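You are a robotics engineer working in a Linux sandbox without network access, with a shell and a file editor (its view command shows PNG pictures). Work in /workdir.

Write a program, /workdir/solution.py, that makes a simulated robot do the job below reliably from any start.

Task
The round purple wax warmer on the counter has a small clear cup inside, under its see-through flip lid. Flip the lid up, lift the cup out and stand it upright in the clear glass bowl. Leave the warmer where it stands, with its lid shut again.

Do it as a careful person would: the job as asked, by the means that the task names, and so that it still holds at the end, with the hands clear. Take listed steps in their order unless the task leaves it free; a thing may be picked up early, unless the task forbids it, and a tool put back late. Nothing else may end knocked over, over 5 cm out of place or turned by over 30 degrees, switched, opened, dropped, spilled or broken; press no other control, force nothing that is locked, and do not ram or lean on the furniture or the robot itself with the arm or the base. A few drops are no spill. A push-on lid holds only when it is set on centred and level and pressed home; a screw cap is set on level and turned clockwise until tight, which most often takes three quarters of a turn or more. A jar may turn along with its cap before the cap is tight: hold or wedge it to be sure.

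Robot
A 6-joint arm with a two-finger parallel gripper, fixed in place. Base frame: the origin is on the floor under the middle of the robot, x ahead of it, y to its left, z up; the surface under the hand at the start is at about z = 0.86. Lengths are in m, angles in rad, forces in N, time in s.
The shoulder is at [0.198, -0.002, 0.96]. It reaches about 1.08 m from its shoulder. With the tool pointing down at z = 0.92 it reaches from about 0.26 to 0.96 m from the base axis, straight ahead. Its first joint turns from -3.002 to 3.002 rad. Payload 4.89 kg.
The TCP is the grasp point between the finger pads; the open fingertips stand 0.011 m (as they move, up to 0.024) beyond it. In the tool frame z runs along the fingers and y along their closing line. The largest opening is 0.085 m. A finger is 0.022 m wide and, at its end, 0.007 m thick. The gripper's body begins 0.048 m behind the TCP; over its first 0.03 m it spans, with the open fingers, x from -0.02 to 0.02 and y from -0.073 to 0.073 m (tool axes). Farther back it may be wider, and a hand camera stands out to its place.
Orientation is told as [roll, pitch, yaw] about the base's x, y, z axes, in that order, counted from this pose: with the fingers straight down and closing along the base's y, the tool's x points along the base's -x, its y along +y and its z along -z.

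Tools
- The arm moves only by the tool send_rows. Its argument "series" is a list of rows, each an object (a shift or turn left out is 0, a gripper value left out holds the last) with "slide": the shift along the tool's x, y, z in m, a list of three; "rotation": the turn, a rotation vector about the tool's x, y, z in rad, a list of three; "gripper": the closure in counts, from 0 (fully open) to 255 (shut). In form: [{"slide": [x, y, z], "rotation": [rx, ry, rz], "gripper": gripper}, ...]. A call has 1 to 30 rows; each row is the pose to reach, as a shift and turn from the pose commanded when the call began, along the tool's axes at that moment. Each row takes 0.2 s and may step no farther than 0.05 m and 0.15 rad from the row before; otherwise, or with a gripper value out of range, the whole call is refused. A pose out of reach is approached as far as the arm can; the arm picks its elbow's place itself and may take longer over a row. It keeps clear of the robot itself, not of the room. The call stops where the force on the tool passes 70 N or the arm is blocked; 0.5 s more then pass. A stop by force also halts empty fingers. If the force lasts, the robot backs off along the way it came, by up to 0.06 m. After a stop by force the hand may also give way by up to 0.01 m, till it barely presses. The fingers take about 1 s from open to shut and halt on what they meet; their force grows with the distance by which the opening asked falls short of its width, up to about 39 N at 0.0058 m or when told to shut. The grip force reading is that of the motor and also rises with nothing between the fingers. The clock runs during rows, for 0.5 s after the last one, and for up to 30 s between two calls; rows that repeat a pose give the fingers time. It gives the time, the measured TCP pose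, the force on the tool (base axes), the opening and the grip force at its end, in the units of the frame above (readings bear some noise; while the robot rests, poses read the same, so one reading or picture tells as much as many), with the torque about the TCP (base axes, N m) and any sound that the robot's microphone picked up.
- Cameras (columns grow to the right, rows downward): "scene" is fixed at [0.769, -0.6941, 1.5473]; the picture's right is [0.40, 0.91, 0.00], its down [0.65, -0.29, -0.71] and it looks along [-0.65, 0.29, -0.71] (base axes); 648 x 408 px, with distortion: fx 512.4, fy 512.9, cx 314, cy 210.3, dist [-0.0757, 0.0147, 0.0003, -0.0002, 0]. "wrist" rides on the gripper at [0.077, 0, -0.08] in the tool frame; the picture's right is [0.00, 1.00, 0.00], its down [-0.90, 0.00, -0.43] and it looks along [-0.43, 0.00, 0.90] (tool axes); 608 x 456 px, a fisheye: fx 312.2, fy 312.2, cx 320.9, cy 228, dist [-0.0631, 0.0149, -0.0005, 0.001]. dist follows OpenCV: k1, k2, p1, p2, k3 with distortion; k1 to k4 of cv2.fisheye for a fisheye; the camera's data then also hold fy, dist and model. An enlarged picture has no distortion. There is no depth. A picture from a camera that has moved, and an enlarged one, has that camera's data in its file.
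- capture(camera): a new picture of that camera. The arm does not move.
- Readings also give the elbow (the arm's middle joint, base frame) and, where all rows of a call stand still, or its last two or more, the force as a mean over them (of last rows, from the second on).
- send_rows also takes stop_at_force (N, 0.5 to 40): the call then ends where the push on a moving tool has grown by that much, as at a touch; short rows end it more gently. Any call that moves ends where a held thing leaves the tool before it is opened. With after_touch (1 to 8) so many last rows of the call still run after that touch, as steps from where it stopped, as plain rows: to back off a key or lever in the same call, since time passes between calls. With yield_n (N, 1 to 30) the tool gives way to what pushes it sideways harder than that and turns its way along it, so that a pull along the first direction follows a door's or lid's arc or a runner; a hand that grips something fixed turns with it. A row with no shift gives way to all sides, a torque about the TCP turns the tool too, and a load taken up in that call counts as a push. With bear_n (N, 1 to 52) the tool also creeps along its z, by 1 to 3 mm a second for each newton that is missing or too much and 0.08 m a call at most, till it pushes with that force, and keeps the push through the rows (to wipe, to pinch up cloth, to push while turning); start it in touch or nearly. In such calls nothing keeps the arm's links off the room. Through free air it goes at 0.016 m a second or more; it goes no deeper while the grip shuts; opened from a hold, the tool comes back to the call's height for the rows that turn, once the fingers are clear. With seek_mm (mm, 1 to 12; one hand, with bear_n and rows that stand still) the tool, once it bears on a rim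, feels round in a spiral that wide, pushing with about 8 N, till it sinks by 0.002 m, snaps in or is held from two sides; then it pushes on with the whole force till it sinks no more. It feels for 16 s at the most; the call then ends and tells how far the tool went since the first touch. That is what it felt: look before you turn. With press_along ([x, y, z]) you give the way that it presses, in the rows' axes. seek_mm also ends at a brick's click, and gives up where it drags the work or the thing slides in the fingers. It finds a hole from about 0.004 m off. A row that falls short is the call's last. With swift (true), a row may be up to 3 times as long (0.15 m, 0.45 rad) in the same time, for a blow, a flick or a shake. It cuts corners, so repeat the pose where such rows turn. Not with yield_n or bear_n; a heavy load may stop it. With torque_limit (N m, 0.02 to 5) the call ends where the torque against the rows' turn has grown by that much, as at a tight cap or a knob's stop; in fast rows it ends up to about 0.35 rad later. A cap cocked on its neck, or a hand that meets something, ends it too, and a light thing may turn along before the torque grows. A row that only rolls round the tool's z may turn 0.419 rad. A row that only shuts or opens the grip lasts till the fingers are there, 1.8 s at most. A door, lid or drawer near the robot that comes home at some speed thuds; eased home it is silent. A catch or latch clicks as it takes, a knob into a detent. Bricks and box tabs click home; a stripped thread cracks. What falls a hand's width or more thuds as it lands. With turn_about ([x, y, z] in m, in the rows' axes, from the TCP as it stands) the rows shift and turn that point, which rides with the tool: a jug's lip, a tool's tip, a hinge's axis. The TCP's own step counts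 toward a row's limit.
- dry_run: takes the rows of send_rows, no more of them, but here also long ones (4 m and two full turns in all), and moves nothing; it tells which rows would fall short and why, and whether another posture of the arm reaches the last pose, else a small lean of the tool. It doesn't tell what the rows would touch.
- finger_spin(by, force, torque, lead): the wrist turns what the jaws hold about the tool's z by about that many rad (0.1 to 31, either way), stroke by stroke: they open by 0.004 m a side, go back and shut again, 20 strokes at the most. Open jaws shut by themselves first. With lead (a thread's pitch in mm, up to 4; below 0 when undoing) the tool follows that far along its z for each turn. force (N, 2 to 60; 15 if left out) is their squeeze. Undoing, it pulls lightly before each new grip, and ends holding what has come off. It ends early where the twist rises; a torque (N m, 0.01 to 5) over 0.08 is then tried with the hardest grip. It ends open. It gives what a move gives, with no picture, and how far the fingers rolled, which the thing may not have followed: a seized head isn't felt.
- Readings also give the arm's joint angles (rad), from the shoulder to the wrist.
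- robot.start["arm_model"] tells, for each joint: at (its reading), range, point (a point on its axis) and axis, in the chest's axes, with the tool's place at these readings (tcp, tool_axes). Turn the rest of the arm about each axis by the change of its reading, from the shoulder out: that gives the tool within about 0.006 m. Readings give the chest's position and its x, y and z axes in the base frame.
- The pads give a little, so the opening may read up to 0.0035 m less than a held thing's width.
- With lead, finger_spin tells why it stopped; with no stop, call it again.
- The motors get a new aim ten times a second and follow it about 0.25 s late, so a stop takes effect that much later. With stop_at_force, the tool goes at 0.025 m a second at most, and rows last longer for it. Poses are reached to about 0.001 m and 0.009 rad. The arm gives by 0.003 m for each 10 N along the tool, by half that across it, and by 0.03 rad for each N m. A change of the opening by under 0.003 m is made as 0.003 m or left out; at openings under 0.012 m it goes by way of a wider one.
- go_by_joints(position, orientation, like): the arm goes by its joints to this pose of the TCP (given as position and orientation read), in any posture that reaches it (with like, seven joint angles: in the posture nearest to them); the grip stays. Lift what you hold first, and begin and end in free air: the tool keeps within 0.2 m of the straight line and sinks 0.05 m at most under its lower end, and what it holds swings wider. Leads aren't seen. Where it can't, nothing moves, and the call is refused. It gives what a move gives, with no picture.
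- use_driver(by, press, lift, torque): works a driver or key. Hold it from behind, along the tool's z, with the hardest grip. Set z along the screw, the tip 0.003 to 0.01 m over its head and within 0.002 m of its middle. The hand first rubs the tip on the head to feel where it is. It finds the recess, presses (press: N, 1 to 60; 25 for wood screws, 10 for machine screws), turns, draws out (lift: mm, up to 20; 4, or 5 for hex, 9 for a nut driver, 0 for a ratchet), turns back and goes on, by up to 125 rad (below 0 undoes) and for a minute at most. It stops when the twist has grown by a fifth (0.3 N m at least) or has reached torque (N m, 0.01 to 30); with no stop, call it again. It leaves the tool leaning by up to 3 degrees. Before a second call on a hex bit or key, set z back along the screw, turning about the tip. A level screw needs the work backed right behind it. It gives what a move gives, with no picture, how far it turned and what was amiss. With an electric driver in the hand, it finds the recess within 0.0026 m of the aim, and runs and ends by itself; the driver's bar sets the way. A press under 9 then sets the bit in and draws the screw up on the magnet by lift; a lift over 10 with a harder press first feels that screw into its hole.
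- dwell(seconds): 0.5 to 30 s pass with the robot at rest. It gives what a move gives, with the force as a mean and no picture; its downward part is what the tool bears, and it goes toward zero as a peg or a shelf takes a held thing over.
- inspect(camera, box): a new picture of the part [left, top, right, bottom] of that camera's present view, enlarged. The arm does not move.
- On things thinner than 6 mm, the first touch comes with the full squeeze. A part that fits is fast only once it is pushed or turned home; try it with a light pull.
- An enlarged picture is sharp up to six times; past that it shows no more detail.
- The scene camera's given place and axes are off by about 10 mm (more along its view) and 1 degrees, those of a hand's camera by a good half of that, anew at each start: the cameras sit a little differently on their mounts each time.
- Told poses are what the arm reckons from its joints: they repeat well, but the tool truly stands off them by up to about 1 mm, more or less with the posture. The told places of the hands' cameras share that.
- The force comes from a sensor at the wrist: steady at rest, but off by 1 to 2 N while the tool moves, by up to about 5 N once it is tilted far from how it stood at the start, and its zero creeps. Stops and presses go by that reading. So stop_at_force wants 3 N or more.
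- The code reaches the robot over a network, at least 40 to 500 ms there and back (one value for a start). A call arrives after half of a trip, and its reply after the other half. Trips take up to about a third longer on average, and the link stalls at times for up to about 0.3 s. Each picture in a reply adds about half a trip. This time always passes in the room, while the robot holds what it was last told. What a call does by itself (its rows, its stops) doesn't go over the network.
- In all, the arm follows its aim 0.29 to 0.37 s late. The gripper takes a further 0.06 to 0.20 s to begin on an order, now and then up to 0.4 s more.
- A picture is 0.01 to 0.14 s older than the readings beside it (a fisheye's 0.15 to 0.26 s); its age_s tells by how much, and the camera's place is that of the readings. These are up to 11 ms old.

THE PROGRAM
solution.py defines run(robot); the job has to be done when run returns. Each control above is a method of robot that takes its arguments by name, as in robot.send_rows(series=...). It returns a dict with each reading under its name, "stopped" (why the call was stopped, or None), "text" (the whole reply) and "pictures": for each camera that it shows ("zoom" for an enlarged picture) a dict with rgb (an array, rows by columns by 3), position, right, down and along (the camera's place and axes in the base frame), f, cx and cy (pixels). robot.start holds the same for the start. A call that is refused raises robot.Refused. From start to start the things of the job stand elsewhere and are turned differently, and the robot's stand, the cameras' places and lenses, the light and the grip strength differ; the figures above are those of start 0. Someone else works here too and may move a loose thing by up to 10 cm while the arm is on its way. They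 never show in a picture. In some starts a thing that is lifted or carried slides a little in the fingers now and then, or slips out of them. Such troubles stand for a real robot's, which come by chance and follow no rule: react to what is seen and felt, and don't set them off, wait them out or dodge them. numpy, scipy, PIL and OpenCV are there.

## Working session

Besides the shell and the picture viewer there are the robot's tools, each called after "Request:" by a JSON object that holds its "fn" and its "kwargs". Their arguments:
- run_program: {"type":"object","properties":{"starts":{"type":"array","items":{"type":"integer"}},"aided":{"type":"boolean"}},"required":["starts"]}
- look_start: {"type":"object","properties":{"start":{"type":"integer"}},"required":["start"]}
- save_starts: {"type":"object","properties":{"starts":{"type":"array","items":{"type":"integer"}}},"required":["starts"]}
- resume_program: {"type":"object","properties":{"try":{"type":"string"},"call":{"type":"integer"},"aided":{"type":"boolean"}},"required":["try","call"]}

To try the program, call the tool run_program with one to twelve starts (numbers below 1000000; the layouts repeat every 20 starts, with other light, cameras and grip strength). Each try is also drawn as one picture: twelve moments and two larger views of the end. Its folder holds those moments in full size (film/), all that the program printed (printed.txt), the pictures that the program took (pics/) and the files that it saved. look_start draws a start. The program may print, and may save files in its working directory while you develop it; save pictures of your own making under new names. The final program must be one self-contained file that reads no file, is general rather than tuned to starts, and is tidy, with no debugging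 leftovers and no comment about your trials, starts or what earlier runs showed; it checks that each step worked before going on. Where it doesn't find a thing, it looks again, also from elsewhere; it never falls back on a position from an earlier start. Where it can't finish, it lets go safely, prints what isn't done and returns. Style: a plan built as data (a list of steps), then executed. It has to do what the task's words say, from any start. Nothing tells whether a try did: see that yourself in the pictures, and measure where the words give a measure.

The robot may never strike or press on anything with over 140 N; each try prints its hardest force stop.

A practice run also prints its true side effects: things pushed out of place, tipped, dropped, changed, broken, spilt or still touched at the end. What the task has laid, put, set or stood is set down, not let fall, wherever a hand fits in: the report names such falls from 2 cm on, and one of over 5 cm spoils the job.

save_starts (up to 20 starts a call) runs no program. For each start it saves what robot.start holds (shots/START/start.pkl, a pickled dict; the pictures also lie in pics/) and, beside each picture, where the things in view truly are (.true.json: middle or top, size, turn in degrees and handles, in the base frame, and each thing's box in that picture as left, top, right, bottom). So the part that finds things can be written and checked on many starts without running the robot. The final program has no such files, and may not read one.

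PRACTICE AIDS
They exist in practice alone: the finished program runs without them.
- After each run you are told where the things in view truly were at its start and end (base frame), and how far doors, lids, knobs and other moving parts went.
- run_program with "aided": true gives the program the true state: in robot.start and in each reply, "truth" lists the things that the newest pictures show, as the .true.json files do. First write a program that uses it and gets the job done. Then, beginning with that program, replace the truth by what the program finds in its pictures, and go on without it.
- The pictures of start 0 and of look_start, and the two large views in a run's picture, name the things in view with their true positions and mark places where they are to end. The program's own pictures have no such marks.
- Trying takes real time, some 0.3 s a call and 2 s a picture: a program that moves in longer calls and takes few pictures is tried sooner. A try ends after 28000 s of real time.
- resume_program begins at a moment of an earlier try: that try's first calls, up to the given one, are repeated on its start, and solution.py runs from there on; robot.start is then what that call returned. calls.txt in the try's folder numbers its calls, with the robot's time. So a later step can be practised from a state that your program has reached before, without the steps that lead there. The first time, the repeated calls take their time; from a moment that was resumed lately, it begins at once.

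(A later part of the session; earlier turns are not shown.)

```bash
cd /workdir && sed -n 425,800p main.py
```

```text
    """The steps of the job, and what they have found out so far."""

    def __init__(self, robot):
        self.robot = robot
        self.arm = Arm(robot)
        self.mount = np.zeros(6)
        self.warmer = None                           # middle of its top
        self.facing = None                           # heading from the hinge to the tab
        self.lid_moved = False
        self.bowl = None                             # middle of its rim
        self.overview = None                         # picture of the bowl among its neighbours
        self.cup = None                              # its foot, where it was last seen or held
        self.seat = None                             # "well", "hand", "counter" or "bowl"

    def look(self, *poses, grip=None):
        if poses:
            self.arm.move(*poses, grip=grip, settle=2)
        return Picture(self.robot.capture(camera="wrist")["pictures"]["wrist"], self.mount)

    def back_off(self):
        """Draw the hand back along the fingers and up, clear of whatever it was at."""
        p, R = self.arm.pose
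        if self.seat == "hand":
            self.cup = at(p, COUNTER)
        if p[2] < CARRY_HEIGHT:
            p = p - (CARRY_HEIGHT - p[2]) * R[:, 2]
            with suppress(Setback, self.robot.Refused):
                self.arm.move(leaned(Pose(p, R), p), step=0.015)

    # The warmer

    def sightings(self):
        """Likely places of the warmer: from the scene camera, then from the hand as it looks about."""
        scene = Picture(self.robot.capture(camera="scene")["pictures"]["scene"])
        yield from purple_rings(scene, SHOULDER, 1.0)
        ahead = bearing(SHOULDER, self.robot.start["position"])
        for heading in ahead + np.array([0.0, 0.5, -0.5, 1.0, -1.0]):
            with suppress(Setback):
                self.arm.travel(Pose(at(SHOULDER + 0.55 * flat(heading), TRAVEL_HEIGHTS[0]), tool(heading + np.pi)))
                yield from purple_rings(self.look(), self.arm.pose.p, 0.45)

    def find_warmer(self):
        for place in self.sightings():
            with suppress(Setback):
                self.arm.travel(survey_pose(place))
                found = purple_rings(self.look(), place, 0.25)
                if found:
                    self.warmer = found[0]
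                    return
        raise Setback("the warmer is not in sight")

    def measure_warmer(self):
        """Views from three sides give the warmer's axis, its tab and the camera's true place."""
        centre, edges = self.warmer, []
        for side in (1.0, -1.4, -0.3):
            picture = self.look(viewpoint(centre, bearing(centre, SHOULDER) + side, 0.19), grip=OPEN)
            found = purple_rings(picture, centre, 0.2)
            require(found, "the warmer is no longer in sight")
            centre = found[0]
            edges.append(body_edge(picture, centre))
        centre, mount, agreed = fit_axis(edges, centre, np.zeros(6), slack=0.004)
        require(agreed, "the views of the warmer do not agree")
        facing = tab_heading([Picture(edge.picture.data, mount) for edge in edges], centre)
        require(facing is not None, "the lid's tab is not in sight")
        self.warmer, self.facing, self.mount = centre, facing, mount

    def view_warmer(self):
        """Look down on the warmer from beyond the lid's sweep, and follow it if it has been moved."""
        for side in (0.0, 0.4, -0.4):
            pose = viewpoint(self.warmer, self.facing + side, 0.29)
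            picture = self.look(self.arm.raised(CLEAR_HEIGHT), pose, grip=OPEN)
            for guess in [self.warmer] + purple_rings(picture, self.warmer, 0.2):
                centre, _, agreed = fit_axis([body_edge(picture, guess)], guess, self.mount)
                if agreed and apart(centre, self.warmer) < 0.004:
                    return picture
                if agreed:
                    self.warmer = centre
                    break
        raise Setback("the warmer is not where it was")

    # The lid

    def lid_point(self, degrees, reach, above=0.0):
        """A point `reach` from the hinge and `above` the lid's underside, with the lid at this angle."""
        c, s = np.cos(np.radians(degrees)), np.sin(np.radians(degrees))
        return (at(self.warmer, HINGE_HEIGHT) + flat(self.facing) * (c * reach - s * above - HINGE_BACK)
                + UP * (s * reach + c * above))

    def open_lid(self):
        """Put the edge of the shut fingertips under the tab and follow the lid's arc."""
        measured = self.warmer
        self.view_warmer()
        if apart(measured, self.warmer) > 0:
            self.measure_warmer()
        R = tool(self.facing, 0.9)

        def toe(*where):
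            return Pose(self.lid_point(*where) - R @ TOE, R)

        self.arm.move(toe(35, TAB_REACH + 0.035), toe(0, TAB_REACH + 0.025, 0.02), grip=SHUT)
        under = toe(0, TAB_REACH - 0.0055, -0.01)
        self.arm.move(toe(0, TAB_REACH + 0.015, -0.01), under, touch=4)
        require(np.linalg.norm(self.arm.pose.p - under.p) < 0.004, "the way under the tab is blocked")
        self.lid_moved = True
        self.arm.move(*(toe(degrees, TAB_REACH - 0.009) for degrees in np.linspace(0, 102, 26)))
        self.arm.move(self.arm.shifted(-0.07 * R[:, 2]))

    def check_lid_open(self):
        picture = self.view_warmer()
        require(not well_is_covered(picture, self.warmer), "the lid still covers the well")
        across = np.linspace(-0.008, 0.008, 5)[:, None] * flat(self.facing + np.pi / 2)
        tabs = np.array([self.lid_point(degrees, TAB_REACH - 0.008) + across for degrees in range(92, 108, 2)])
        require((picture.sample(picture.magenta, tabs).min(1) > 0.14).any(), "the lid does not stand upright")

    def shut_lid(self):
        """Reach over the tab, draw the lid forward along its arc and ease it home."""
        self.view_warmer()
        lean = 0.72
        R = tool(self.facing, lean)

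        def heel(degrees, lift=0.0):
            if np.radians(degrees) + lean > np.pi / 2:       # the finger's side lies on the tab's edge
                point = self.lid_point(degrees, TAB_REACH + 0.002, TAB_THICKNESS) + 0.012 * R[:, 2]
            else:                                            # its tip lies on the tab's top
                point = self.lid_point(degrees, TAB_REACH - 0.01, TAB_THICKNESS)
            return Pose(point + lift * UP - R @ HEEL, R)

        self.arm.move(heel(70, 0.05), heel(100, 0.035), heel(109, 0.015), grip=SHUT)
        require(not self.arm.move(heel(109), touch=4), "the way behind the lid is blocked")
        self.arm.move(*(heel(degrees) for degrees in np.linspace(105, 4, 27)))
        touched = self.arm.move(heel(-2.5), step=0.0008, touch=4)
        gap = self.arm.pose.p[2] - heel(0).p[2]
        self.arm.move(self.arm.shifted(0.04 * UP))
        require(touched and abs(gap) < 0.004, "the lid did not come home")

    def check_lid_shut(self):
        require(well_is_covered(self.view_warmer(), self.warmer), "the lid does not cover the well")
        self.lid_moved = False

    # The bowl

    def find_bowl(self):
        for side in (0.0, 0.4, -0.4):
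            picture = self.look(self.arm.raised(CLEAR_HEIGHT), survey_pose(self.warmer, side))
            bowl = bowl_in(picture, self.arm.pose.p, 0.35)
            if bowl is not None:
                self.bowl, self.overview = bowl, picture
                return
        raise Setback("the glass bowl is not in sight")

    def roomy_tool(self, place):
        """The tool pointing down, turned so that fingers and knuckles keep clear of what stands near `place`."""
        def crowding(side):
            fingers = place + FINGER_SPAN * flat(self.facing + side + np.array([-0.5, 0.5]) * np.pi)
            on_rim = any(abs(apart(finger, self.bowl) - BOWL_RIM) < 0.016 for finger in fingers)
            return on_rim + max(clutter(self.overview, place, self.facing + side), 0.2) + 0.1 * abs(side)

        return tool(self.facing + min((0.0, 0.4, -0.4, 0.8, -0.8), key=crowding))

    # The cup

    def search_well(self):
        pictures = [self.look(self.arm.raised(CARRY_HEIGHT), viewpoint(self.warmer, self.facing, 0.145), grip=OPEN)]
        centre, _, agreed = fit_axis([well_edge(pictures[0], self.warmer)], self.warmer, self.mount)
        if not agreed or apart(centre, self.warmer) > 0.005:
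            self.view_warmer()
            raise Setback("the well is not where it was")
        for pose in (Pose(centre + 0.025 * UP, tool(self.facing)),
                     viewpoint(centre, self.facing + 0.5, 0.19), viewpoint(centre, self.facing - 0.5, 0.19)):
            pictures.append(self.look(pose, grip=ROUND_CUP))
            foot = upright_cup(pictures, at(centre, WELL_FLOOR), 0.025, 0.32 / np.sqrt(len(pictures)))
            if foot is not None:
                return foot
        return None

    def search_bowl(self):
        for side in (0.0, 0.5):
            pose = viewpoint(self.bowl, self.facing + side, 0.16)
            picture = self.look(self.arm.raised(pose.p[2]), pose, grip=OPEN)
            bowl = bowl_in(picture, self.bowl, 0.15)
            if bowl is not None:
                self.bowl = bowl
                foot = upright_cup([picture], at(bowl, BOWL_FLOOR), 0.022, 0.28)
                if foot is not None:
                    return foot
        return None

    def search_counter(self):
        """Look along the stretch over which the cup has been carried."""
        for place in (self.cup, self.before_warmer(), self.bowl):
            if apart(place, self.warmer) < 0.13:
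                continue
            pose = Pose(at(place, CARRY_HEIGHT + 0.02), tool(self.facing))
            picture = self.look(self.arm.raised(pose.p[2]), pose, grip=OPEN)
            foot = upright_cup([picture], at(place, COUNTER), 0.12, 0.25)
            if foot is not None:
                picture = self.look(Pose(at(foot, CARRY_HEIGHT - 0.03), self.roomy_tool(foot)))
                foot = upright_cup([picture], foot, 0.015, 0.28)
            if foot is not None and apart(foot, self.bowl) > BOWL_RIM:
                return foot
        return None

    def find_cup(self):
        """Look in the well; if the cup has left the fingers on the way, look nearest to that place first."""
        searches = [(0.0, "well", self.search_well)]
        if self.cup is not None:
            searches = [(apart(self.cup, self.warmer), "well", self.search_well),
                        (apart(self.cup, self.bowl), "bowl", self.search_bowl),
                        (BOWL_RIM, "counter", self.search_counter)]
        self.seat = None
        for _, seat, search in sorted(searches, key=lambda entry: entry[0]):
            foot = search()
            if foot is not None:
                self.cup, self.seat = foot, seat
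                return
        raise Setback("no upright cup is in sight")

    def cup_is_near_wall(self):
        return self.seat == "well" and apart(self.cup, self.warmer) > 0.006

    def centre_cup(self):
        """Slide the cup to the middle of the well with the shut fingers inside it."""
        R = tool(self.facing)
        height = WELL_FLOOR + TOE[2] + 0.012
        beyond = self.warmer + 0.004 * flat(bearing(self.cup, self.warmer))
        self.arm.move(Pose(at(self.cup, WARMER_TOP + 0.03), R), grip=SHUT, settle=5)
        require(not self.arm.move(Pose(at(self.cup, height), R), touch=4), "the fingers do not get into the cup")
        self.arm.move(Pose(at(beyond, height), R), touch=4)
        self.arm.move(Pose(at(self.warmer, height), R), Pose(self.warmer + 0.04 * UP, R), step=0.01)

    def check_cup_centred(self):
        self.find_cup()
        require(not self.cup_is_near_wall(), "the cup still stands near the well's wall")

    def before_warmer(self):
        return at(self.warmer + 0.14 * flat(self.facing), CARRY_HEIGHT)

    def take_cup(self):
        in_well = self.seat == "well"
        R = tool(self.facing) if in_well else self.roomy_tool(self.cup)
        rim = self.cup + CUP_HEIGHT * UP
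        self.arm.move(Pose(rim + 0.035 * UP, R), grip=ROUND_CUP, settle=2)
        self.arm.move(Pose(rim - 0.002 * UP, R), touch=4)
        require(self.arm.pose.p[2] < rim[2] + 0.005, "the fingers do not get round the cup")
        for closure in SQUEEZE:
            self.arm.grip(closure)
        if not self.arm.holds_cup:
            self.arm.grip(ROUND_CUP)
            raise Setback("the fingers did not close on the cup")
        self.seat = "hand"
        top = at(rim, CARRY_HEIGHT)
        self.arm.move(Pose(rim + 0.04 * UP, R), leaned(Pose(top, R), top), step=0.015)
        if in_well:
            self.check_cup_held()
            self.arm.move(Pose(self.before_warmer(), R), step=0.025)

    def check_cup_held(self):
        require(self.arm.holds_cup, "the cup is no longer in the fingers")

    def hover_over_bowl(self, height):
        """Hold the cup over the bowl's middle; tell whether a picture from there bears that out."""
        self.arm.move(Pose(at(self.bowl, height), self.roomy_tool(self.bowl)), step=0.025, settle=2)
        self.check_cup_held()
        bowl = bowl_in(self.look(), self.bowl, 0.2)
        if bowl is None:
            self.find_bowl()
            return False
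        self.bowl = bowl
        return apart(bowl, self.arm.pose.p) < 0.015

    def let_down(self, place, floor):
        """Lower the cup until it stands on a floor at this height, and let it go."""
        R = self.arm.pose.R
        self.arm.move(Pose(at(place, self.arm.pose.p[2] - 0.01), R),
                      Pose(at(place, floor + CUP_HEIGHT - 0.012), R), touch=3)
        self.check_cup_held()
        require(self.arm.pose.p[2] < floor + CUP_HEIGHT + 0.018, "the cup meets something on its way down")
        self.arm.grip(RELEASE)
        self.cup, self.seat = at(place, floor), None
        self.arm.move(self.arm.shifted(0.065 * UP), step=0.015)

    def set_cup_in_bowl(self):
        for _ in range(ATTEMPTS):
            if self.hover_over_bowl(CARRY_HEIGHT) and self.hover_over_bowl(BOWL_TOP + CUP_HEIGHT + 0.025):
                self.let_down(self.bowl, BOWL_FLOOR)
                return
            self.arm.move(self.arm.raised(CARRY_HEIGHT), step=0.025)
        raise Setback("the bowl does not stay in sight")

    def check_cup_in_bowl(self):
        foot = self.search_bowl()
        require(foot is not None, "the cup does not stand in the bowl")
        self.cup, self.seat = foot, "bowl"

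    def put_cup_back(self):
        top, R = at(self.warmer, CARRY_HEIGHT), tool(self.facing)
        self.arm.move(Pose(self.before_warmer(), R), leaned(Pose(top, R), top), Pose(top - 0.03 * UP, R), step=0.025)
        self.let_down(self.warmer, WELL_FLOOR)

    def clear_hand(self):
        self.arm.move(self.arm.raised(CLEAR_HEIGHT))


def hand_is_empty(job):
    return not job.arm.holds_cup


PLAN = [
    Step("find the warmer", Job.find_warmer),
    Step("measure the warmer", Job.measure_warmer, retry_from="find the warmer"),
    Step("find the bowl", Job.find_bowl),
    Step("flip the lid up", Job.open_lid, Job.check_lid_open),
    Step("find the cup", Job.find_cup, when=hand_is_empty),
    Step("centre the cup in the well", Job.centre_cup, Job.check_cup_centred,
         when=Job.cup_is_near_wall, retry_from="find the cup"),
    Step("lift the cup out", Job.take_cup, Job.check_cup_held, when=hand_is_empty, retry_from="find the cup"),
    Step("stand the cup in the bowl", Job.set_cup_in_bowl, Job.check_cup_in_bowl, retry_from="find the cup"),
    Step("shut the lid", Job.shut_lid, Job.check_lid_shut),
]

# What is left to do for safety when the plan cannot be finished.
WIND_UP = [
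    Step("put the cup back in the well", Job.put_cup_back, when=lambda job: job.arm.holds_cup),
    Step("shut the lid", Job.shut_lid, Job.check_lid_shut, when=lambda job: job.lid_moved),
    Step("take the hand clear", Job.clear_hand),
]


def execute(job, plan):
    """Run the steps in order, going back after a setback. Tells whether the end was reached."""
    names = [step.name for step in plan]
    setbacks = Counter()
    index = 0
    while index < len(plan):
        step = plan[index]
        try:
            if step.when is None or step.when(job):
                step.act(job)
                if step.check:
                    step.check(job)
            index += 1
        except (Setback, job.robot.Refused) as setback:
            print(f"Setback while trying to {step.name}: {setback}")
            job.back_off()
            setbacks[step.name] += 1
            if setbacks[step.name] == ATTEMPTS:
                return False
            index = names.index(step.retry_from or step.name)
    return True


def run(robot):
    job = Job(robot)
    if not execute(job, PLAN):
        execute(job, WIND_UP)
    if job.seat != "bowl":
        print("Not done: the cup is not known to stand in the bowl.")
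    if job.lid_moved:
        print("Not done: the warmer's lid is not known to be shut.")
    if job.seat == "bowl" and not job.lid_moved:
        print("Done: the cup stands in the bowl and the warmer's lid is shut.")
```

```bash
cd /workdir && cp main.py solution.py && wc -l solution.py && python -c "import ast;ast.parse(open('solution.py').read());print('ok')" && cat solution.py | head -420
```

```text
785 solution.py
ok
"""Move the small clear cup from the purple wax warmer into the glass bowl."""
from collections import Counter, namedtuple
from contextlib import suppress

import cv2
import numpy as np
from scipy.optimize import least_squares
from scipy.spatial.transform import Rotation

UP = np.array([0.0, 0.0, 1.0])

# The things: their radii and other sizes, and the heights of their parts (m).
COUNTER = 0.86
WARMER_TOP = COUNTER + 0.105
WARMER_OUTLINE = [(0.070, COUNTER + 0.1005), (0.077, COUNTER + 0.051)]   # circles that bound its silhouette
WELL_OUTLINE = [(0.0488, WARMER_TOP + 0.0005)]
WELL_FLOOR = COUNTER + 0.054
HINGE_BACK, HINGE_HEIGHT = 0.066, WARMER_TOP + 0.002
TAB_REACH, TAB_THICKNESS = 0.145, 0.006              # the lid's tab, from the hinge
CUP_RIM, CUP_BASE, CUP_HEIGHT = 0.0232, 0.016, 0.040
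BOWL_RIM, BOWL_TOP, BOWL_FLOOR = 0.057, COUNTER + 0.051, COUNTER + 0.005

# The robot.
SHOULDER = np.array([0.06, 0.0, 0.96])
MAX_STRETCH = 0.808
CAMERA = np.array([0.077, 0.0, -0.08])               # tool frame
SIGHT = np.array([-0.30, 0.0, 0.954])                # line of sight clear of the fingers
TOE = np.array([-0.011, 0.0, 0.024])                 # the two edges of the shut fingertips
HEEL = np.array([0.011, 0.0, 0.024])
FINGER_SPAN = 0.035                                  # from the TCP to a finger's back, round the cup
FINGERS_DOWN = np.diag([-1.0, 1.0, -1.0])
OPEN, ROUND_CUP, RELEASE, SQUEEZE, SHUT = 0, 87, 95, (110, 120, 130), 255   # gripper counts
HELD_OPENING = (0.044, 0.0505)                       # the opening while the cup is gripped
TRAVEL_HEIGHTS = COUNTER + np.array([0.37, 0.33, 0.29])
SURVEY_HEIGHT, CLEAR_HEIGHT, CARRY_HEIGHT = COUNTER + 0.29, COUNTER + 0.24, COUNTER + 0.165

ATTEMPTS = 4                                         # tries of one step
EDGE_RAYS = 90

Pose = namedtuple("Pose", "p R")
Edge = namedtuple("Edge", "picture rays circles")
Step = namedtuple("Step", "name act check when retry_from", defaults=(None, None, None))


class Setback(Exception):
    """Something that a step needs, or should have brought about, is not so."""


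def require(condition, complaint):
    if not condition:
        raise Setback(complaint)


# ---------------------------------------------------------------- geometry

def flat(angle):
    """Level unit vector(s) with this heading."""
    angle = np.asarray(angle, float)
    return np.stack([np.cos(angle), np.sin(angle), 0 * angle], -1)


def around(count):
    return flat(np.linspace(0, 2 * np.pi, count, endpoint=False))


def at(point, z):
    return np.array([point[0], point[1], z])


def apart(a, b):
    return np.hypot(a[0] - b[0], a[1] - b[1])


def bearing(a, b):
    return np.arctan2(b[1] - a[1], b[0] - a[0])


def turn(rotvec):
    return Rotation.from_rotvec(rotvec).as_matrix()


def tool(heading, lean=0.0):
    """Tool axes with the camera's side toward `heading` and the wrist leaning that way."""
    return turn(UP * (heading - np.pi)) @ FINGERS_DOWN @ turn([0, -lean, 0])


def stretch(pose):
    """Distance from the shoulder to the first wrist joint."""
    wrist = pose.p - 0.242 * pose.R[:, 2] - SHOULDER
    out = flat(np.arctan2(wrist[1], wrist[0]) - np.arcsin(0.127 / np.hypot(*wrist[:2])))
    link = np.cross(pose.R[:, 2], np.cross(UP, out))
    wrist = wrist - 0.1 * link / np.linalg.norm(link)
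    return np.hypot(wrist @ out, wrist[2])


def leaned(pose, pivot):
    """The pose, tilted about `pivot` toward the robot as far as the arm's reach requires."""
    axis = np.cross(flat(bearing(SHOULDER, pose.p)), UP)
    for angle in np.arange(0, 0.8, 0.02):
        tilt = turn(axis * angle)
        tilted = Pose(pivot + tilt @ (pose.p - pivot), tilt @ pose.R)
        if stretch(tilted) < MAX_STRETCH:
            break
    return tilted


def aloft(point, R, height):
    """The highest pose over `point` that is within reach, up to `height`."""
    for z in np.arange(height, SURVEY_HEIGHT - 0.03, -0.005):
        pose = Pose(at(point, z), R)
        if stretch(pose) < MAX_STRETCH:
            return pose
    return leaned(pose, pose.p)


def routes(start, goal):
    """Ways over the tops of things: straight at first, then swerving outward to give the elbow room."""
    heading = bearing(start.p, goal.p)
    outward = np.sign(np.cross(flat(heading), start.p - SHOULDER)[2])
    for swerve in np.arange(9) * 0.1:
        way = flat(heading + outward * swerve)
        for height in TRAVEL_HEIGHTS:
            leaving = [aloft(start.p + 0.07 * k * way, start.R, height) for k in range(6 if swerve else 1)]
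            yield leaving + [aloft(goal.p, goal.R, height), goal]


def survey_pose(warmer, side=0.0):
    """A pose over the counter between the warmer and the robot, turned about the warmer by `side`."""
    heading = bearing(warmer, SHOULDER) + side
    return Pose(at(warmer + 0.22 * flat(heading), SURVEY_HEIGHT), tool(heading))


def viewpoint(target, heading, distance):
    R = tool(heading)
    return leaned(Pose(target - R @ (distance * SIGHT + CAMERA), R), target)


# -------------------------------------------------------------- perception

class Picture:
    """A picture that can be sampled at points of the room."""

    def __init__(self, data, mount=np.zeros(6)):
        self.data = data
        self.mount = mount                           # the camera's shift and turn on its mount
        rgb = cv2.GaussianBlur(data["rgb"].astype(np.float32), (0, 0), 0.8)
        r, g, b = cv2.split(np.log(rgb + 6))
        self.light = (r + g + b) / 3
        self.grey = b - r                            # clear things take the warmth out of the wood
        self.magenta = r + b - 2 * g - np.median(r + b - 2 * g)
        self.purple = np.minimum(self.magenta - 0.04, self.grey + 0.4)

    def camera(self, mount):
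        axes = np.column_stack([self.data[key] for key in ("right", "down", "along")])
        return Pose(self.data["position"] + axes @ mount[:3], axes @ turn(mount[3:]))

    def sample(self, channel, points):
        """The channel's values at these points; NaN where they are out of view."""
        data, camera = self.data, self.camera(self.mount)
        x, y, z = np.moveaxis((points - camera.p) @ camera.R, -1, 0)
        r = np.hypot(x, y) + 1e-9
        angle, k = np.arctan2(r, z), data["dist"]
        if data["model"] == "fisheye":
            limit, s = 1.05, angle
            s = s * np.polyval([k[3], k[2], k[1], k[0], 1], s * s)
        else:
            limit, s = 0.9, np.tan(np.minimum(angle, 0.9))
            s = s * np.polyval([k[4], k[1], k[0], 1], s * s)
        u = np.where(angle < limit, data["cx"] + data["f"] * s * x / r, -9)
        v = data["cy"] + data["fy"] * s * y / r
        u, v = (w.reshape(-1, r.shape[-1]).astype(np.float32) for w in (u, v))
        return cv2.remap(channel, u, v, cv2.INTER_LINEAR, borderValue=np.nan).reshape(r.shape)


def grid(centre, cells, pitch, z):
    line = np.arange(-cells, cells + 1) * pitch
    return np.stack(np.broadcast_arrays(centre[0] + line[None], centre[1] + line[:, None], z), -1)


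def rings(centre, radii, count):
    return centre + around(count)[:, None] * np.asarray(radii)[:, None]


def correlate(values, kernel):
    return cv2.filter2D(values.astype(np.float32), -1, kernel.astype(np.float32),
                        borderType=cv2.BORDER_REPLICATE)


def slope(profiles, width):
    """Size of the step at each place along the rows."""
    k = np.arange(-3 * width, 3 * width + 1)
    kernel = k * np.exp(-0.5 * (k / width) ** 2)
    return correlate(profiles, kernel[None] / kernel.clip(0).sum())


def peaks(score, places, spacing, count):
    """The best (score, place) pairs, at least `spacing` apart."""
    score, found = score.copy(), []
    for _ in range(count):
        index = np.unravel_index(score.argmax(), score.shape)
        found.append((float(score[index]), places[index]))
        score[np.linalg.norm(places - places[index], axis=-1) < spacing] = -1
    return found


def purple_rings(picture, near, reach):
    """Places where light purple runs round a circle of the warmer's size, the best first."""
    pitch = 0.006
    places = grid(near, round(reach / pitch), pitch, WARMER_TOP - 0.005)
    lit = (picture.sample(picture.light, places) - np.median(picture.light)) / 0.4 + 1
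    purple = np.nan_to_num((picture.sample(picture.purple, places) / 0.08).clip(0, 1) * lit.clip(0, 1))
    r = np.linalg.norm(grid((0, 0), 20, pitch, 0), axis=-1)
    ring, surround = (r > 0.048) & (r < 0.07), (r > 0.09) & (r < 0.12)
    score = correlate(purple, ring / ring.sum() - 0.7 * surround / surround.sum())
    return [at(place, WARMER_TOP) for value, place in peaks(score, places, 0.15, 3) if value > 0.5]


def purple_edge(picture, centre, radii, sign):
    """Camera rays to where the purple begins (+1) or ends (-1), going out from `centre`."""
    points = rings(centre, np.arange(*radii, 0.0004), EDGE_RAYS)
    purple = picture.sample(picture.purple, points).clip(-0.15, 0.25)
    step = sign * slope(np.nan_to_num(purple), 3)
    clear = (step.max(1) > 0.05) & ~np.isnan(purple).any(1)
    camera = picture.camera(picture.mount)
    return (points[np.arange(EDGE_RAYS), step.argmax(1)][clear] - camera.p) @ camera.R


def body_edge(picture, centre):
    return Edge(picture, purple_edge(picture, centre - 0.01 * UP, (0.055, 0.095), -1), WARMER_OUTLINE)


def well_edge(picture, centre):
    return Edge(picture, purple_edge(picture, centre, (0.035, 0.062), 1), WELL_OUTLINE)


def fit_axis(edges, centre, mount, slack=1e-5):
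    """Fit the warmer's axis and the camera's mount, which may give by `slack`, to these edges.

    Returns both, and whether most of every edge agrees with them.
    """
    def gaps(x):
        for picture, rays, circles in edges:
            camera = picture.camera(x[2:])
            way = rays @ camera.R.T
            yield np.max([radius - np.linalg.norm(
                camera.p[:2] + way[:, :2] * (z - camera.p[2]) / way[:, 2:] - x[:2], axis=1)
                for radius, z in circles], 0)

    def misfit(x, weights):
        return np.r_[np.concatenate(list(gaps(x))) * weights, (x[2:] - mount) / spread]

    spread = slack * np.array([1, 1, 2, 2, 2, 2])
    x = np.r_[centre[:2], mount]
    for scale in np.geomspace(0.03, 0.0018, 10):
        weights = 1 / (1 + (np.concatenate(list(gaps(x))) / scale) ** 2) / 0.003
        x = least_squares(misfit, x, x_scale=0.01, max_nfev=8, args=(weights,)).x
    return at(x, WARMER_TOP), x[2:], all(np.sum(abs(gap) < 0.002) > 0.55 * EDGE_RAYS for gap in gaps(x))


def tab_heading(pictures, centre):
    """Heading of the shut lid's tab from the warmer's axis, or None."""
    points = rings(at(centre, HINGE_HEIGHT + TAB_THICKNESS), np.linspace(0.0735, 0.077, 4), 360)
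    purple = np.mean([(np.nan_to_num(p.sample(p.purple, points)).mean(1) / 0.04 - 1).clip(0, 1)
                      for p in pictures], 0)
    off = abs((np.arange(360)[:, None] - np.arange(360) + 180) % 360 - 180)
    score = (off <= 10) @ purple / 21 - ((off > 10) & (off <= 20)) @ purple / 20
    return np.radians(score.argmax()) if score.max() > 0.4 else None


def well_is_covered(picture, centre):
    """Whether the metal well shows the lid's tint anywhere; glare on the lid may hide most of it."""
    well = picture.sample(picture.magenta, rings(centre, np.linspace(0.005, 0.045, 12), 60))
    return np.nanpercentile(well, 95) > 0.175


def edge_field(picture, places):
    """The edges' directions at a grid of places, as doubled angles of length up to 1."""
    def smooth(values):
        return cv2.GaussianBlur(values.astype(np.float32), (0, 0), 0.8)

    tensor, energy = 0, 0.003 ** 2
    for channel in (picture.light, picture.grey):
        dy, dx = np.nan_to_num(np.gradient(smooth(picture.sample(channel, places))))
        tensor = tensor + smooth(dx * dx - dy * dy) + 2j * smooth(dx * dy)
        energy = energy + smooth(dx * dx + dy * dy)
    return tensor / energy


def circle_scores(picture, near, reach, pitch, radius, z, gap):
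    """How much better the edges follow a level circle about each place than those `gap` beside it."""
    margin = int((radius + gap) / pitch) + 4
    places = grid(near, round(reach / pitch) + margin, pitch, z)
    offsets = grid((0, 0), margin, pitch, 0)
    angle = np.arctan2(offsets[..., 1], offsets[..., 0])
    kernel = 0
    for weight, r in ((1, radius), (-0.5, radius - gap), (-0.5, radius + gap)):
        ring = np.exp(-((np.linalg.norm(offsets, axis=-1) - r) / pitch) ** 2)
        kernel = kernel + weight * ring / ring.sum()
    edges = edge_field(picture, places)
    score = correlate(edges.real, kernel * np.cos(2 * angle)) + correlate(edges.imag, kernel * np.sin(2 * angle))
    return score[margin:-margin, margin:-margin], places[margin:-margin, margin:-margin]


def bowl_rim(picture, centre):
    """Share of the strongest edges round `centre` that lie on one circle, and its middle."""
    radii = BOWL_RIM + np.linspace(-0.011, 0.011, 61)
    points = rings(centre, radii, 360)
    step = sum(slope(picture.sample(channel, points).reshape(60, 6, -1).mean(1), 2.5)[:, 6:-6] ** 2
               for channel in (picture.light, picture.grey))
    seen = ~np.isnan(step).any(1)
    excess = radii[6:-6][np.nan_to_num(step).argmax(1)] - BOWL_RIM
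    model = np.c_[around(360).reshape(60, 6, 3).mean(1)[:, :2], np.ones(60)]
    x = np.zeros(3)
    for scale in (0.003, 0.002, 0.001, 0.001):
        weights = seen / (1 + ((excess - model @ x) / scale) ** 2)
        x = np.linalg.lstsq(np.r_[model * weights[:, None], np.diag([0.3, 0.3, 1])],
                            np.r_[excess * weights, 0, 0, 0], rcond=None)[0]
    return np.mean(seen & (abs(excess - model @ x) < 0.001)), centre + at(x, 0)


def bowl_in(picture, near, reach=0.3):
    """The middle of the bowl's rim, or None. A faint rim counts only just where it is expected."""
    scores, places = circle_scores(picture, near, reach, 0.0015, BOWL_RIM, BOWL_TOP, 0.006)
    score, place = peaks(scores, places, 0.02, 1)[0]
    share, centre = bowl_rim(picture, place)
    if score + share > 0.9:
        return centre
    return place if score > 0.28 and apart(place, near) < 0.008 else None


def upright_cup(pictures, near, reach, least):
    """The foot of a clear cup that stands at the height of `near` and scores `least`, or None."""
    pitch = max(0.0006, reach / 120)
    scores = []
    for picture in pictures:
        rim, places = circle_scores(picture, near, reach, pitch, CUP_RIM, near[2] + CUP_HEIGHT, 0.004)
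        base, feet = circle_scores(picture, near, reach, pitch, CUP_BASE, near[2] + 0.002, 0.004)
        colourless = picture.sample(picture.grey, feet) > np.median(picture.grey) - 0.2
        scores.append((0.6 * rim + 0.4 * base) * colourless)
    score, place = peaks(np.mean(scores, 0), places, 0.005, 1)[0]
    return at(place, near[2]) if score > least else None


def clutter(picture, place, heading):
    """Share of the room that the knuckles need at `place` where something hides the counter."""
    ahead, aside = flat(heading), flat(heading + np.pi / 2)
    knuckles = (at(place, COUNTER + 0.085) + np.linspace(-0.02, 0.02, 5)[:, None, None] * ahead
                + np.outer([-1, 1], np.linspace(0.045, 0.08, 8)).reshape(-1, 1) * aside)
    counter = grid(place, 30, 0.005, COUNTER)
    tint = [picture.sample(channel, knuckles) - np.nanmedian(picture.sample(channel, counter))
            for channel in (picture.grey, picture.magenta)]
    return 1 - np.mean(np.hypot(*tint) < 0.3)


# ------------------------------------------------------------------ motion

class Arm:
    """Moves the tool through poses given in the base frame."""

    def __init__(self, robot):
        self.robot = robot
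        self.state = robot.start

    @property
    def pose(self):
        R = Rotation.from_euler("xyz", self.state["orientation"]).as_matrix() @ FINGERS_DOWN
        return Pose(np.array(self.state["position"], float), R)

    @property
    def holds_cup(self):
        return HELD_OPENING[0] < self.state["opening"] < HELD_OPENING[1]

    def shifted(self, shift):
        return Pose(self.pose.p + shift, self.pose.R)

    def raised(self, height):
        """The present pose, at this height if it is lower."""
        p, R = self.pose
        top = at(p, max(p[2], height))
        return leaned(Pose(top, R), top)

    def rows(self, poses):
        p, R = self.pose
        return [{"slide": (R.T @ (pose.p - p)).tolist(),
                 "rotation": Rotation.from_matrix(R.T @ pose.R).as_rotvec().tolist()} for pose in poses]

    def move(self, *poses, grip=None, step=0.04, settle=0, touch=None):
        """Go through the poses. With `touch` (N), end at a contact and tell whether there was one."""
        track = [self.pose]
        for goal in poses:
            p, R = track[-1]
            rotvec = Rotation.from_matrix(R.T @ goal.R).as_rotvec()
            count = int(max(np.linalg.norm(goal.p - p) / step, np.linalg.norm(rotvec) / 0.12)) + 1
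            track += [Pose(p + (goal.p - p) * s, R @ turn(rotvec * s)) for s in np.arange(1, count + 1) / count]
        track = track[1:] + track[-1:] * settle
        options = {"stop_at_force": touch} if touch else {}
        for first in range(0, len(track), 30):
            part = track[first:first + 30]
            rows = self.rows(part)
            if grip is not None:
                rows[0]["gripper"] = grip
            self.state = self.robot.send_rows(series=rows, **options)
            stopped = self.state["stopped"]
            if stopped and touch and "as was asked" in stopped:
                return True
            require(not stopped, stopped)
            require(np.linalg.norm(self.pose.p - part[-1].p) < 0.008, "the arm fell short of its aim")
        return False

    def grip(self, closure):
        self.state = self.robot.send_rows(series=[{"gripper": closure}])

    def travel(self, goal):
        """Go to a far pose by the first route that keeps the arm clear of its own stand."""
        for route in routes(self.pose, goal):
            if "fall short" not in self.robot.dry_run(series=self.rows(route))["text"]:
                self.move(*route, settle=2)
                return
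        raise Setback("the arm has no free way to the place")
```

```bash
cd /workdir && sed -n 420,790p solution.py
```

```text
# --------------------------------------------------------------------- job

class Job:
    """The steps of the job, and what they have found out so far."""

    def __init__(self, robot):
        self.robot = robot
        self.arm = Arm(robot)
        self.mount = np.zeros(6)
        self.warmer = None                           # middle of its top
        self.facing = None                           # heading from the hinge to the tab
        self.lid_moved = False
        self.bowl = None                             # middle of its rim
        self.overview = None                         # picture of the bowl among its neighbours
        self.cup = None                              # its foot, where it was last seen or held
        self.seat = None                             # "well", "hand", "counter" or "bowl"

    def look(self, *poses, grip=None):
        if poses:
            self.arm.move(*poses, grip=grip, settle=2)
        return Picture(self.robot.capture(camera="wrist")["pictures"]["wrist"], self.mount)

    def back_off(self):
        """Draw the hand back along the fingers and up, clear of whatever it was at."""
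        p, R = self.arm.pose
        if self.seat == "hand":
            self.cup = at(p, COUNTER)
        if p[2] < CARRY_HEIGHT:
            p = p - (CARRY_HEIGHT - p[2]) * R[:, 2]
            with suppress(Setback, self.robot.Refused):
                self.arm.move(leaned(Pose(p, R), p), step=0.015)

    # The warmer

    def sightings(self):
        """Likely places of the warmer: from the scene camera, then from the hand as it looks about."""
        scene = Picture(self.robot.capture(camera="scene")["pictures"]["scene"])
        yield from purple_rings(scene, SHOULDER, 1.0)
        ahead = bearing(SHOULDER, self.robot.start["position"])
        for heading in ahead + np.array([0.0, 0.5, -0.5, 1.0, -1.0]):
            with suppress(Setback):
                self.arm.travel(Pose(at(SHOULDER + 0.55 * flat(heading), TRAVEL_HEIGHTS[0]), tool(heading + np.pi)))
                yield from purple_rings(self.look(), self.arm.pose.p, 0.45)

    def find_warmer(self):
        for place in self.sightings():
            with suppress(Setback):
                self.arm.travel(survey_pose(place))
                found = purple_rings(self.look(), place, 0.25)
                if found:
                    self.warmer = found[0]
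                    return
        raise Setback("the warmer is not in sight")

    def measure_warmer(self):
        """Views from three sides give the warmer's axis, its tab and the camera's true place."""
        centre, edges = self.warmer, []
        for side in (1.0, -1.4, -0.3):
            picture = self.look(viewpoint(centre, bearing(centre, SHOULDER) + side, 0.19), grip=OPEN)
            found = purple_rings(picture, centre, 0.2)
            require(found, "the warmer is no longer in sight")
            centre = found[0]
            edges.append(body_edge(picture, centre))
        centre, mount, agreed = fit_axis(edges, centre, np.zeros(6), slack=0.004)
        require(agreed, "the views of the warmer do not agree")
        facing = tab_heading([Picture(edge.picture.data, mount) for edge in edges], centre)
        require(facing is not None, "the lid's tab is not in sight")
        self.warmer, self.facing, self.mount = centre, facing, mount

    def view_warmer(self):
        """Look down on the warmer from beyond the lid's sweep, and follow it if it has been moved."""
        for side in (0.0, 0.4, -0.4):
            pose = viewpoint(self.warmer, self.facing + side, 0.29)
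            picture = self.look(self.arm.raised(CLEAR_HEIGHT), pose, grip=OPEN)
            for guess in [self.warmer] + purple_rings(picture, self.warmer, 0.2):
                centre, _, agreed = fit_axis([body_edge(picture, guess)], guess, self.mount)
                if agreed and apart(centre, self.warmer) < 0.004:
                    return picture
                if agreed:
                    self.warmer = centre
                    break
        raise Setback("the warmer is not where it was")

    # The lid

    def lid_point(self, degrees, reach, above=0.0):
        """A point `reach` from the hinge and `above` the lid's underside, with the lid at this angle."""
        c, s = np.cos(np.radians(degrees)), np.sin(np.radians(degrees))
        return (at(self.warmer, HINGE_HEIGHT) + flat(self.facing) * (c * reach - s * above - HINGE_BACK)
                + UP * (s * reach + c * above))

    def open_lid(self):
        """Put the edge of the shut fingertips under the tab and follow the lid's arc."""
        measured = self.warmer
        self.view_warmer()
        if apart(measured, self.warmer) > 0:
            self.measure_warmer()
        R = tool(self.facing, 0.9)

        def toe(*where):
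            return Pose(self.lid_point(*where) - R @ TOE, R)

        self.arm.move(toe(35, TAB_REACH + 0.035), toe(0, TAB_REACH + 0.025, 0.02), grip=SHUT)
        under = toe(0, TAB_REACH - 0.0055, -0.01)
        self.arm.move(toe(0, TAB_REACH + 0.015, -0.01), under, touch=4)
        require(np.linalg.norm(self.arm.pose.p - under.p) < 0.004, "the way under the tab is blocked")
        self.lid_moved = True
        self.arm.move(*(toe(degrees, TAB_REACH - 0.009) for degrees in np.linspace(0, 102, 26)))
        self.arm.move(self.arm.shifted(-0.07 * R[:, 2]))

    def check_lid_open(self):
        picture = self.view_warmer()
        require(not well_is_covered(picture, self.warmer), "the lid still covers the well")
        across = np.linspace(-0.008, 0.008, 5)[:, None] * flat(self.facing + np.pi / 2)
        tabs = np.array([self.lid_point(degrees, TAB_REACH - 0.008) + across for degrees in range(92, 108, 2)])
        require((picture.sample(picture.magenta, tabs).min(1) > 0.14).any(), "the lid does not stand upright")

    def shut_lid(self):
        """Reach over the tab, draw the lid forward along its arc and ease it home."""
        self.view_warmer()
        lean = 0.72
        R = tool(self.facing, lean)

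        def heel(degrees, lift=0.0):
            if np.radians(degrees) + lean > np.pi / 2:       # the finger's side lies on the tab's edge
                point = self.lid_point(degrees, TAB_REACH + 0.002, TAB_THICKNESS) + 0.012 * R[:, 2]
            else:                                            # its tip lies on the tab's top
                point = self.lid_point(degrees, TAB_REACH - 0.01, TAB_THICKNESS)
            return Pose(point + lift * UP - R @ HEEL, R)

        self.arm.move(heel(70, 0.05), heel(100, 0.035), heel(109, 0.015), grip=SHUT)
        require(not self.arm.move(heel(109), touch=4), "the way behind the lid is blocked")
        self.arm.move(*(heel(degrees) for degrees in np.linspace(105, 4, 27)))
        touched = self.arm.move(heel(-2.5), step=0.0008, touch=4)
        gap = self.arm.pose.p[2] - heel(0).p[2]
        self.arm.move(self.arm.shifted(0.04 * UP))
        require(touched and abs(gap) < 0.004, "the lid did not come home")

    def check_lid_shut(self):
        require(well_is_covered(self.view_warmer(), self.warmer), "the lid does not cover the well")
        self.lid_moved = False

    # The bowl

    def find_bowl(self):
        for side in (0.0, 0.4, -0.4):
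            picture = self.look(self.arm.raised(CLEAR_HEIGHT), survey_pose(self.warmer, side))
            bowl = bowl_in(picture, self.arm.pose.p, 0.35)
            if bowl is not None:
                self.bowl, self.overview = bowl, picture
                return
        raise Setback("the glass bowl is not in sight")

    def roomy_tool(self, place):
        """The tool pointing down, turned so that fingers and knuckles keep clear of what stands near `place`."""
        def crowding(side):
            fingers = place + FINGER_SPAN * flat(self.facing + side + np.array([-0.5, 0.5]) * np.pi)
            on_rim = any(abs(apart(finger, self.bowl) - BOWL_RIM) < 0.016 for finger in fingers)
            return on_rim + max(clutter(self.overview, place, self.facing + side), 0.2) + 0.1 * abs(side)

        return tool(self.facing + min((0.0, 0.4, -0.4, 0.8, -0.8), key=crowding))

    # The cup

    def search_well(self):
        pictures = [self.look(self.arm.raised(CARRY_HEIGHT), viewpoint(self.warmer, self.facing, 0.145), grip=OPEN)]
        centre, _, agreed = fit_axis([well_edge(pictures[0], self.warmer)], self.warmer, self.mount)
        if not agreed or apart(centre, self.warmer) > 0.005:
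            self.view_warmer()
            raise Setback("the well is not where it was")
        for pose in (Pose(centre + 0.025 * UP, tool(self.facing)),
                     viewpoint(centre, self.facing + 0.5, 0.19), viewpoint(centre, self.facing - 0.5, 0.19)):
            pictures.append(self.look(pose, grip=ROUND_CUP))
            foot = upright_cup(pictures, at(centre, WELL_FLOOR), 0.025, 0.32 / np.sqrt(len(pictures)))
            if foot is not None:
                return foot
        return None

    def search_bowl(self):
        for side in (0.0, 0.5):
            pose = viewpoint(self.bowl, self.facing + side, 0.16)
            picture = self.look(self.arm.raised(pose.p[2]), pose, grip=OPEN)
            bowl = bowl_in(picture, self.bowl, 0.15)
            if bowl is not None:
                self.bowl = bowl
                foot = upright_cup([picture], at(bowl, BOWL_FLOOR), 0.022, 0.28)
                if foot is not None:
                    return foot
        return None

    def search_counter(self):
        """Look along the stretch over which the cup has been carried."""
        for place in (self.cup, self.before_warmer(), self.bowl):
            if apart(place, self.warmer) < 0.13:
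                continue
            pose = Pose(at(place, CARRY_HEIGHT + 0.02), tool(self.facing))
            picture = self.look(self.arm.raised(pose.p[2]), pose, grip=OPEN)
            foot = upright_cup([picture], at(place, COUNTER), 0.12, 0.25)
            if foot is not None:
                picture = self.look(Pose(at(foot, CARRY_HEIGHT - 0.03), self.roomy_tool(foot)))
                foot = upright_cup([picture], foot, 0.015, 0.28)
            if foot is not None and apart(foot, self.bowl) > BOWL_RIM:
                return foot
        return None

    def find_cup(self):
        """Look in the well; if the cup has left the fingers on the way, look nearest to that place first."""
        searches = [(0.0, "well", self.search_well)]
        if self.cup is not None:
            searches = [(apart(self.cup, self.warmer), "well", self.search_well),
                        (apart(self.cup, self.bowl), "bowl", self.search_bowl),
                        (BOWL_RIM, "counter", self.search_counter)]
        self.seat = None
        for _, seat, search in sorted(searches, key=lambda entry: entry[0]):
            foot = search()
            if foot is not None:
                self.cup, self.seat = foot, seat
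                return
        raise Setback("no upright cup is in sight")

    def cup_is_near_wall(self):
        return self.seat == "well" and apart(self.cup, self.warmer) > 0.006

    def centre_cup(self):
        """Slide the cup to the middle of the well with the shut fingers inside it."""
        R = tool(self.facing)
        height = WELL_FLOOR + TOE[2] + 0.012
        beyond = self.warmer + 0.004 * flat(bearing(self.cup, self.warmer))
        self.arm.move(Pose(at(self.cup, WARMER_TOP + 0.03), R), grip=SHUT, settle=5)
        require(not self.arm.move(Pose(at(self.cup, height), R), touch=4), "the fingers do not get into the cup")
        self.arm.move(Pose(at(beyond, height), R), touch=4)
        self.arm.move(Pose(at(self.warmer, height), R), Pose(self.warmer + 0.04 * UP, R), step=0.01)

    def check_cup_centred(self):
        self.find_cup()
        require(not self.cup_is_near_wall(), "the cup still stands near the well's wall")

    def before_warmer(self):
        return at(self.warmer + 0.14 * flat(self.facing), CARRY_HEIGHT)

    def take_cup(self):
        in_well = self.seat == "well"
        R = tool(self.facing) if in_well else self.roomy_tool(self.cup)
        rim = self.cup + CUP_HEIGHT * UP
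        self.arm.move(Pose(rim + 0.035 * UP, R), grip=ROUND_CUP, settle=2)
        self.arm.move(Pose(rim - 0.002 * UP, R), touch=4)
        require(self.arm.pose.p[2] < rim[2] + 0.005, "the fingers do not get round the cup")
        for closure in SQUEEZE:
            self.arm.grip(closure)
        if not self.arm.holds_cup:
            self.arm.grip(ROUND_CUP)
            raise Setback("the fingers did not close on the cup")
        self.seat = "hand"
        top = at(rim, CARRY_HEIGHT)
        self.arm.move(Pose(rim + 0.04 * UP, R), leaned(Pose(top, R), top), step=0.015)
        if in_well:
            self.check_cup_held()
            self.arm.move(Pose(self.before_warmer(), R), step=0.025)

    def check_cup_held(self):
        require(self.arm.holds_cup, "the cup is no longer in the fingers")

    def hover_over_bowl(self, height):
        """Hold the cup over the bowl's middle; tell whether a picture from there bears that out."""
        self.arm.move(Pose(at(self.bowl, height), self.roomy_tool(self.bowl)), step=0.025, settle=2)
        self.check_cup_held()
        bowl = bowl_in(self.look(), self.bowl, 0.2)
        if bowl is None:
            self.find_bowl()
            return False
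        self.bowl = bowl
        return apart(bowl, self.arm.pose.p) < 0.015

    def let_down(self, place, floor):
        """Lower the cup until it stands on a floor at this height, and let it go."""
        R = self.arm.pose.R
        self.arm.move(Pose(at(place, self.arm.pose.p[2] - 0.01), R),
                      Pose(at(place, floor + CUP_HEIGHT - 0.012), R), touch=3)
        self.check_cup_held()
        require(self.arm.pose.p[2] < floor + CUP_HEIGHT + 0.018, "the cup meets something on its way down")
        self.arm.grip(RELEASE)
        self.cup, self.seat = at(place, floor), None
        self.arm.move(self.arm.shifted(0.065 * UP), step=0.015)

    def set_cup_in_bowl(self):
        for _ in range(ATTEMPTS):
            if self.hover_over_bowl(CARRY_HEIGHT) and self.hover_over_bowl(BOWL_TOP + CUP_HEIGHT + 0.025):
                self.let_down(self.bowl, BOWL_FLOOR)
                return
            self.arm.move(self.arm.raised(CARRY_HEIGHT), step=0.025)
        raise Setback("the bowl does not stay in sight")

    def check_cup_in_bowl(self):
        foot = self.search_bowl()
        require(foot is not None, "the cup does not stand in the bowl")
        self.cup, self.seat = foot, "bowl"

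    def put_cup_back(self):
        top, R = at(self.warmer, CARRY_HEIGHT), tool(self.facing)
        self.arm.move(Pose(self.before_warmer(), R), leaned(Pose(top, R), top), Pose(top - 0.03 * UP, R), step=0.025)
        self.let_down(self.warmer, WELL_FLOOR)

    def clear_hand(self):
        self.arm.move(self.arm.raised(CLEAR_HEIGHT))


def hand_is_empty(job):
    return not job.arm.holds_cup


PLAN = [
    Step("find the warmer", Job.find_warmer),
    Step("measure the warmer", Job.measure_warmer, retry_from="find the warmer"),
    Step("find the bowl", Job.find_bowl),
    Step("flip the lid up", Job.open_lid, Job.check_lid_open),
    Step("find the cup", Job.find_cup, when=hand_is_empty),
    Step("centre the cup in the well", Job.centre_cup, Job.check_cup_centred,
         when=Job.cup_is_near_wall, retry_from="find the cup"),
    Step("lift the cup out", Job.take_cup, Job.check_cup_held, when=hand_is_empty, retry_from="find the cup"),
    Step("stand the cup in the bowl", Job.set_cup_in_bowl, Job.check_cup_in_bowl, retry_from="find the cup"),
    Step("shut the lid", Job.shut_lid, Job.check_lid_shut),
]

# What is left to do for safety when the plan cannot be finished.
WIND_UP = [
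    Step("put the cup back in the well", Job.put_cup_back, when=lambda job: job.arm.holds_cup),
    Step("shut the lid", Job.shut_lid, Job.check_lid_shut, when=lambda job: job.lid_moved),
    Step("take the hand clear", Job.clear_hand),
]


def execute(job, plan):
    """Run the steps in order, going back after a setback. Tells whether the end was reached."""
    names = [step.name for step in plan]
    setbacks = Counter()
    index = 0
    while index < len(plan):
        step = plan[index]
        try:
            if step.when is None or step.when(job):
                step.act(job)
                if step.check:
                    step.check(job)
            index += 1
        except (Setback, job.robot.Refused) as setback:
            print(f"Setback while trying to {step.name}: {setback}")
            job.back_off()
            setbacks[step.name] += 1
            if setbacks[step.name] == ATTEMPTS:
                return False
            index = names.index(step.retry_from or step.name)
    return True


def run(robot):
    job = Job(robot)
    if not execute(job, PLAN):
        execute(job, WIND_UP)
    if job.seat != "bowl":
        print("Not done: the cup is not known to stand in the bowl.")
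    if job.lid_moved:
        print("Not done: the warmer's lid is not known to be shut.")
    if job.seat == "bowl" and not job.lid_moved:
        print("Done: the cup stands in the bowl and the warmer's lid is shut.")
```

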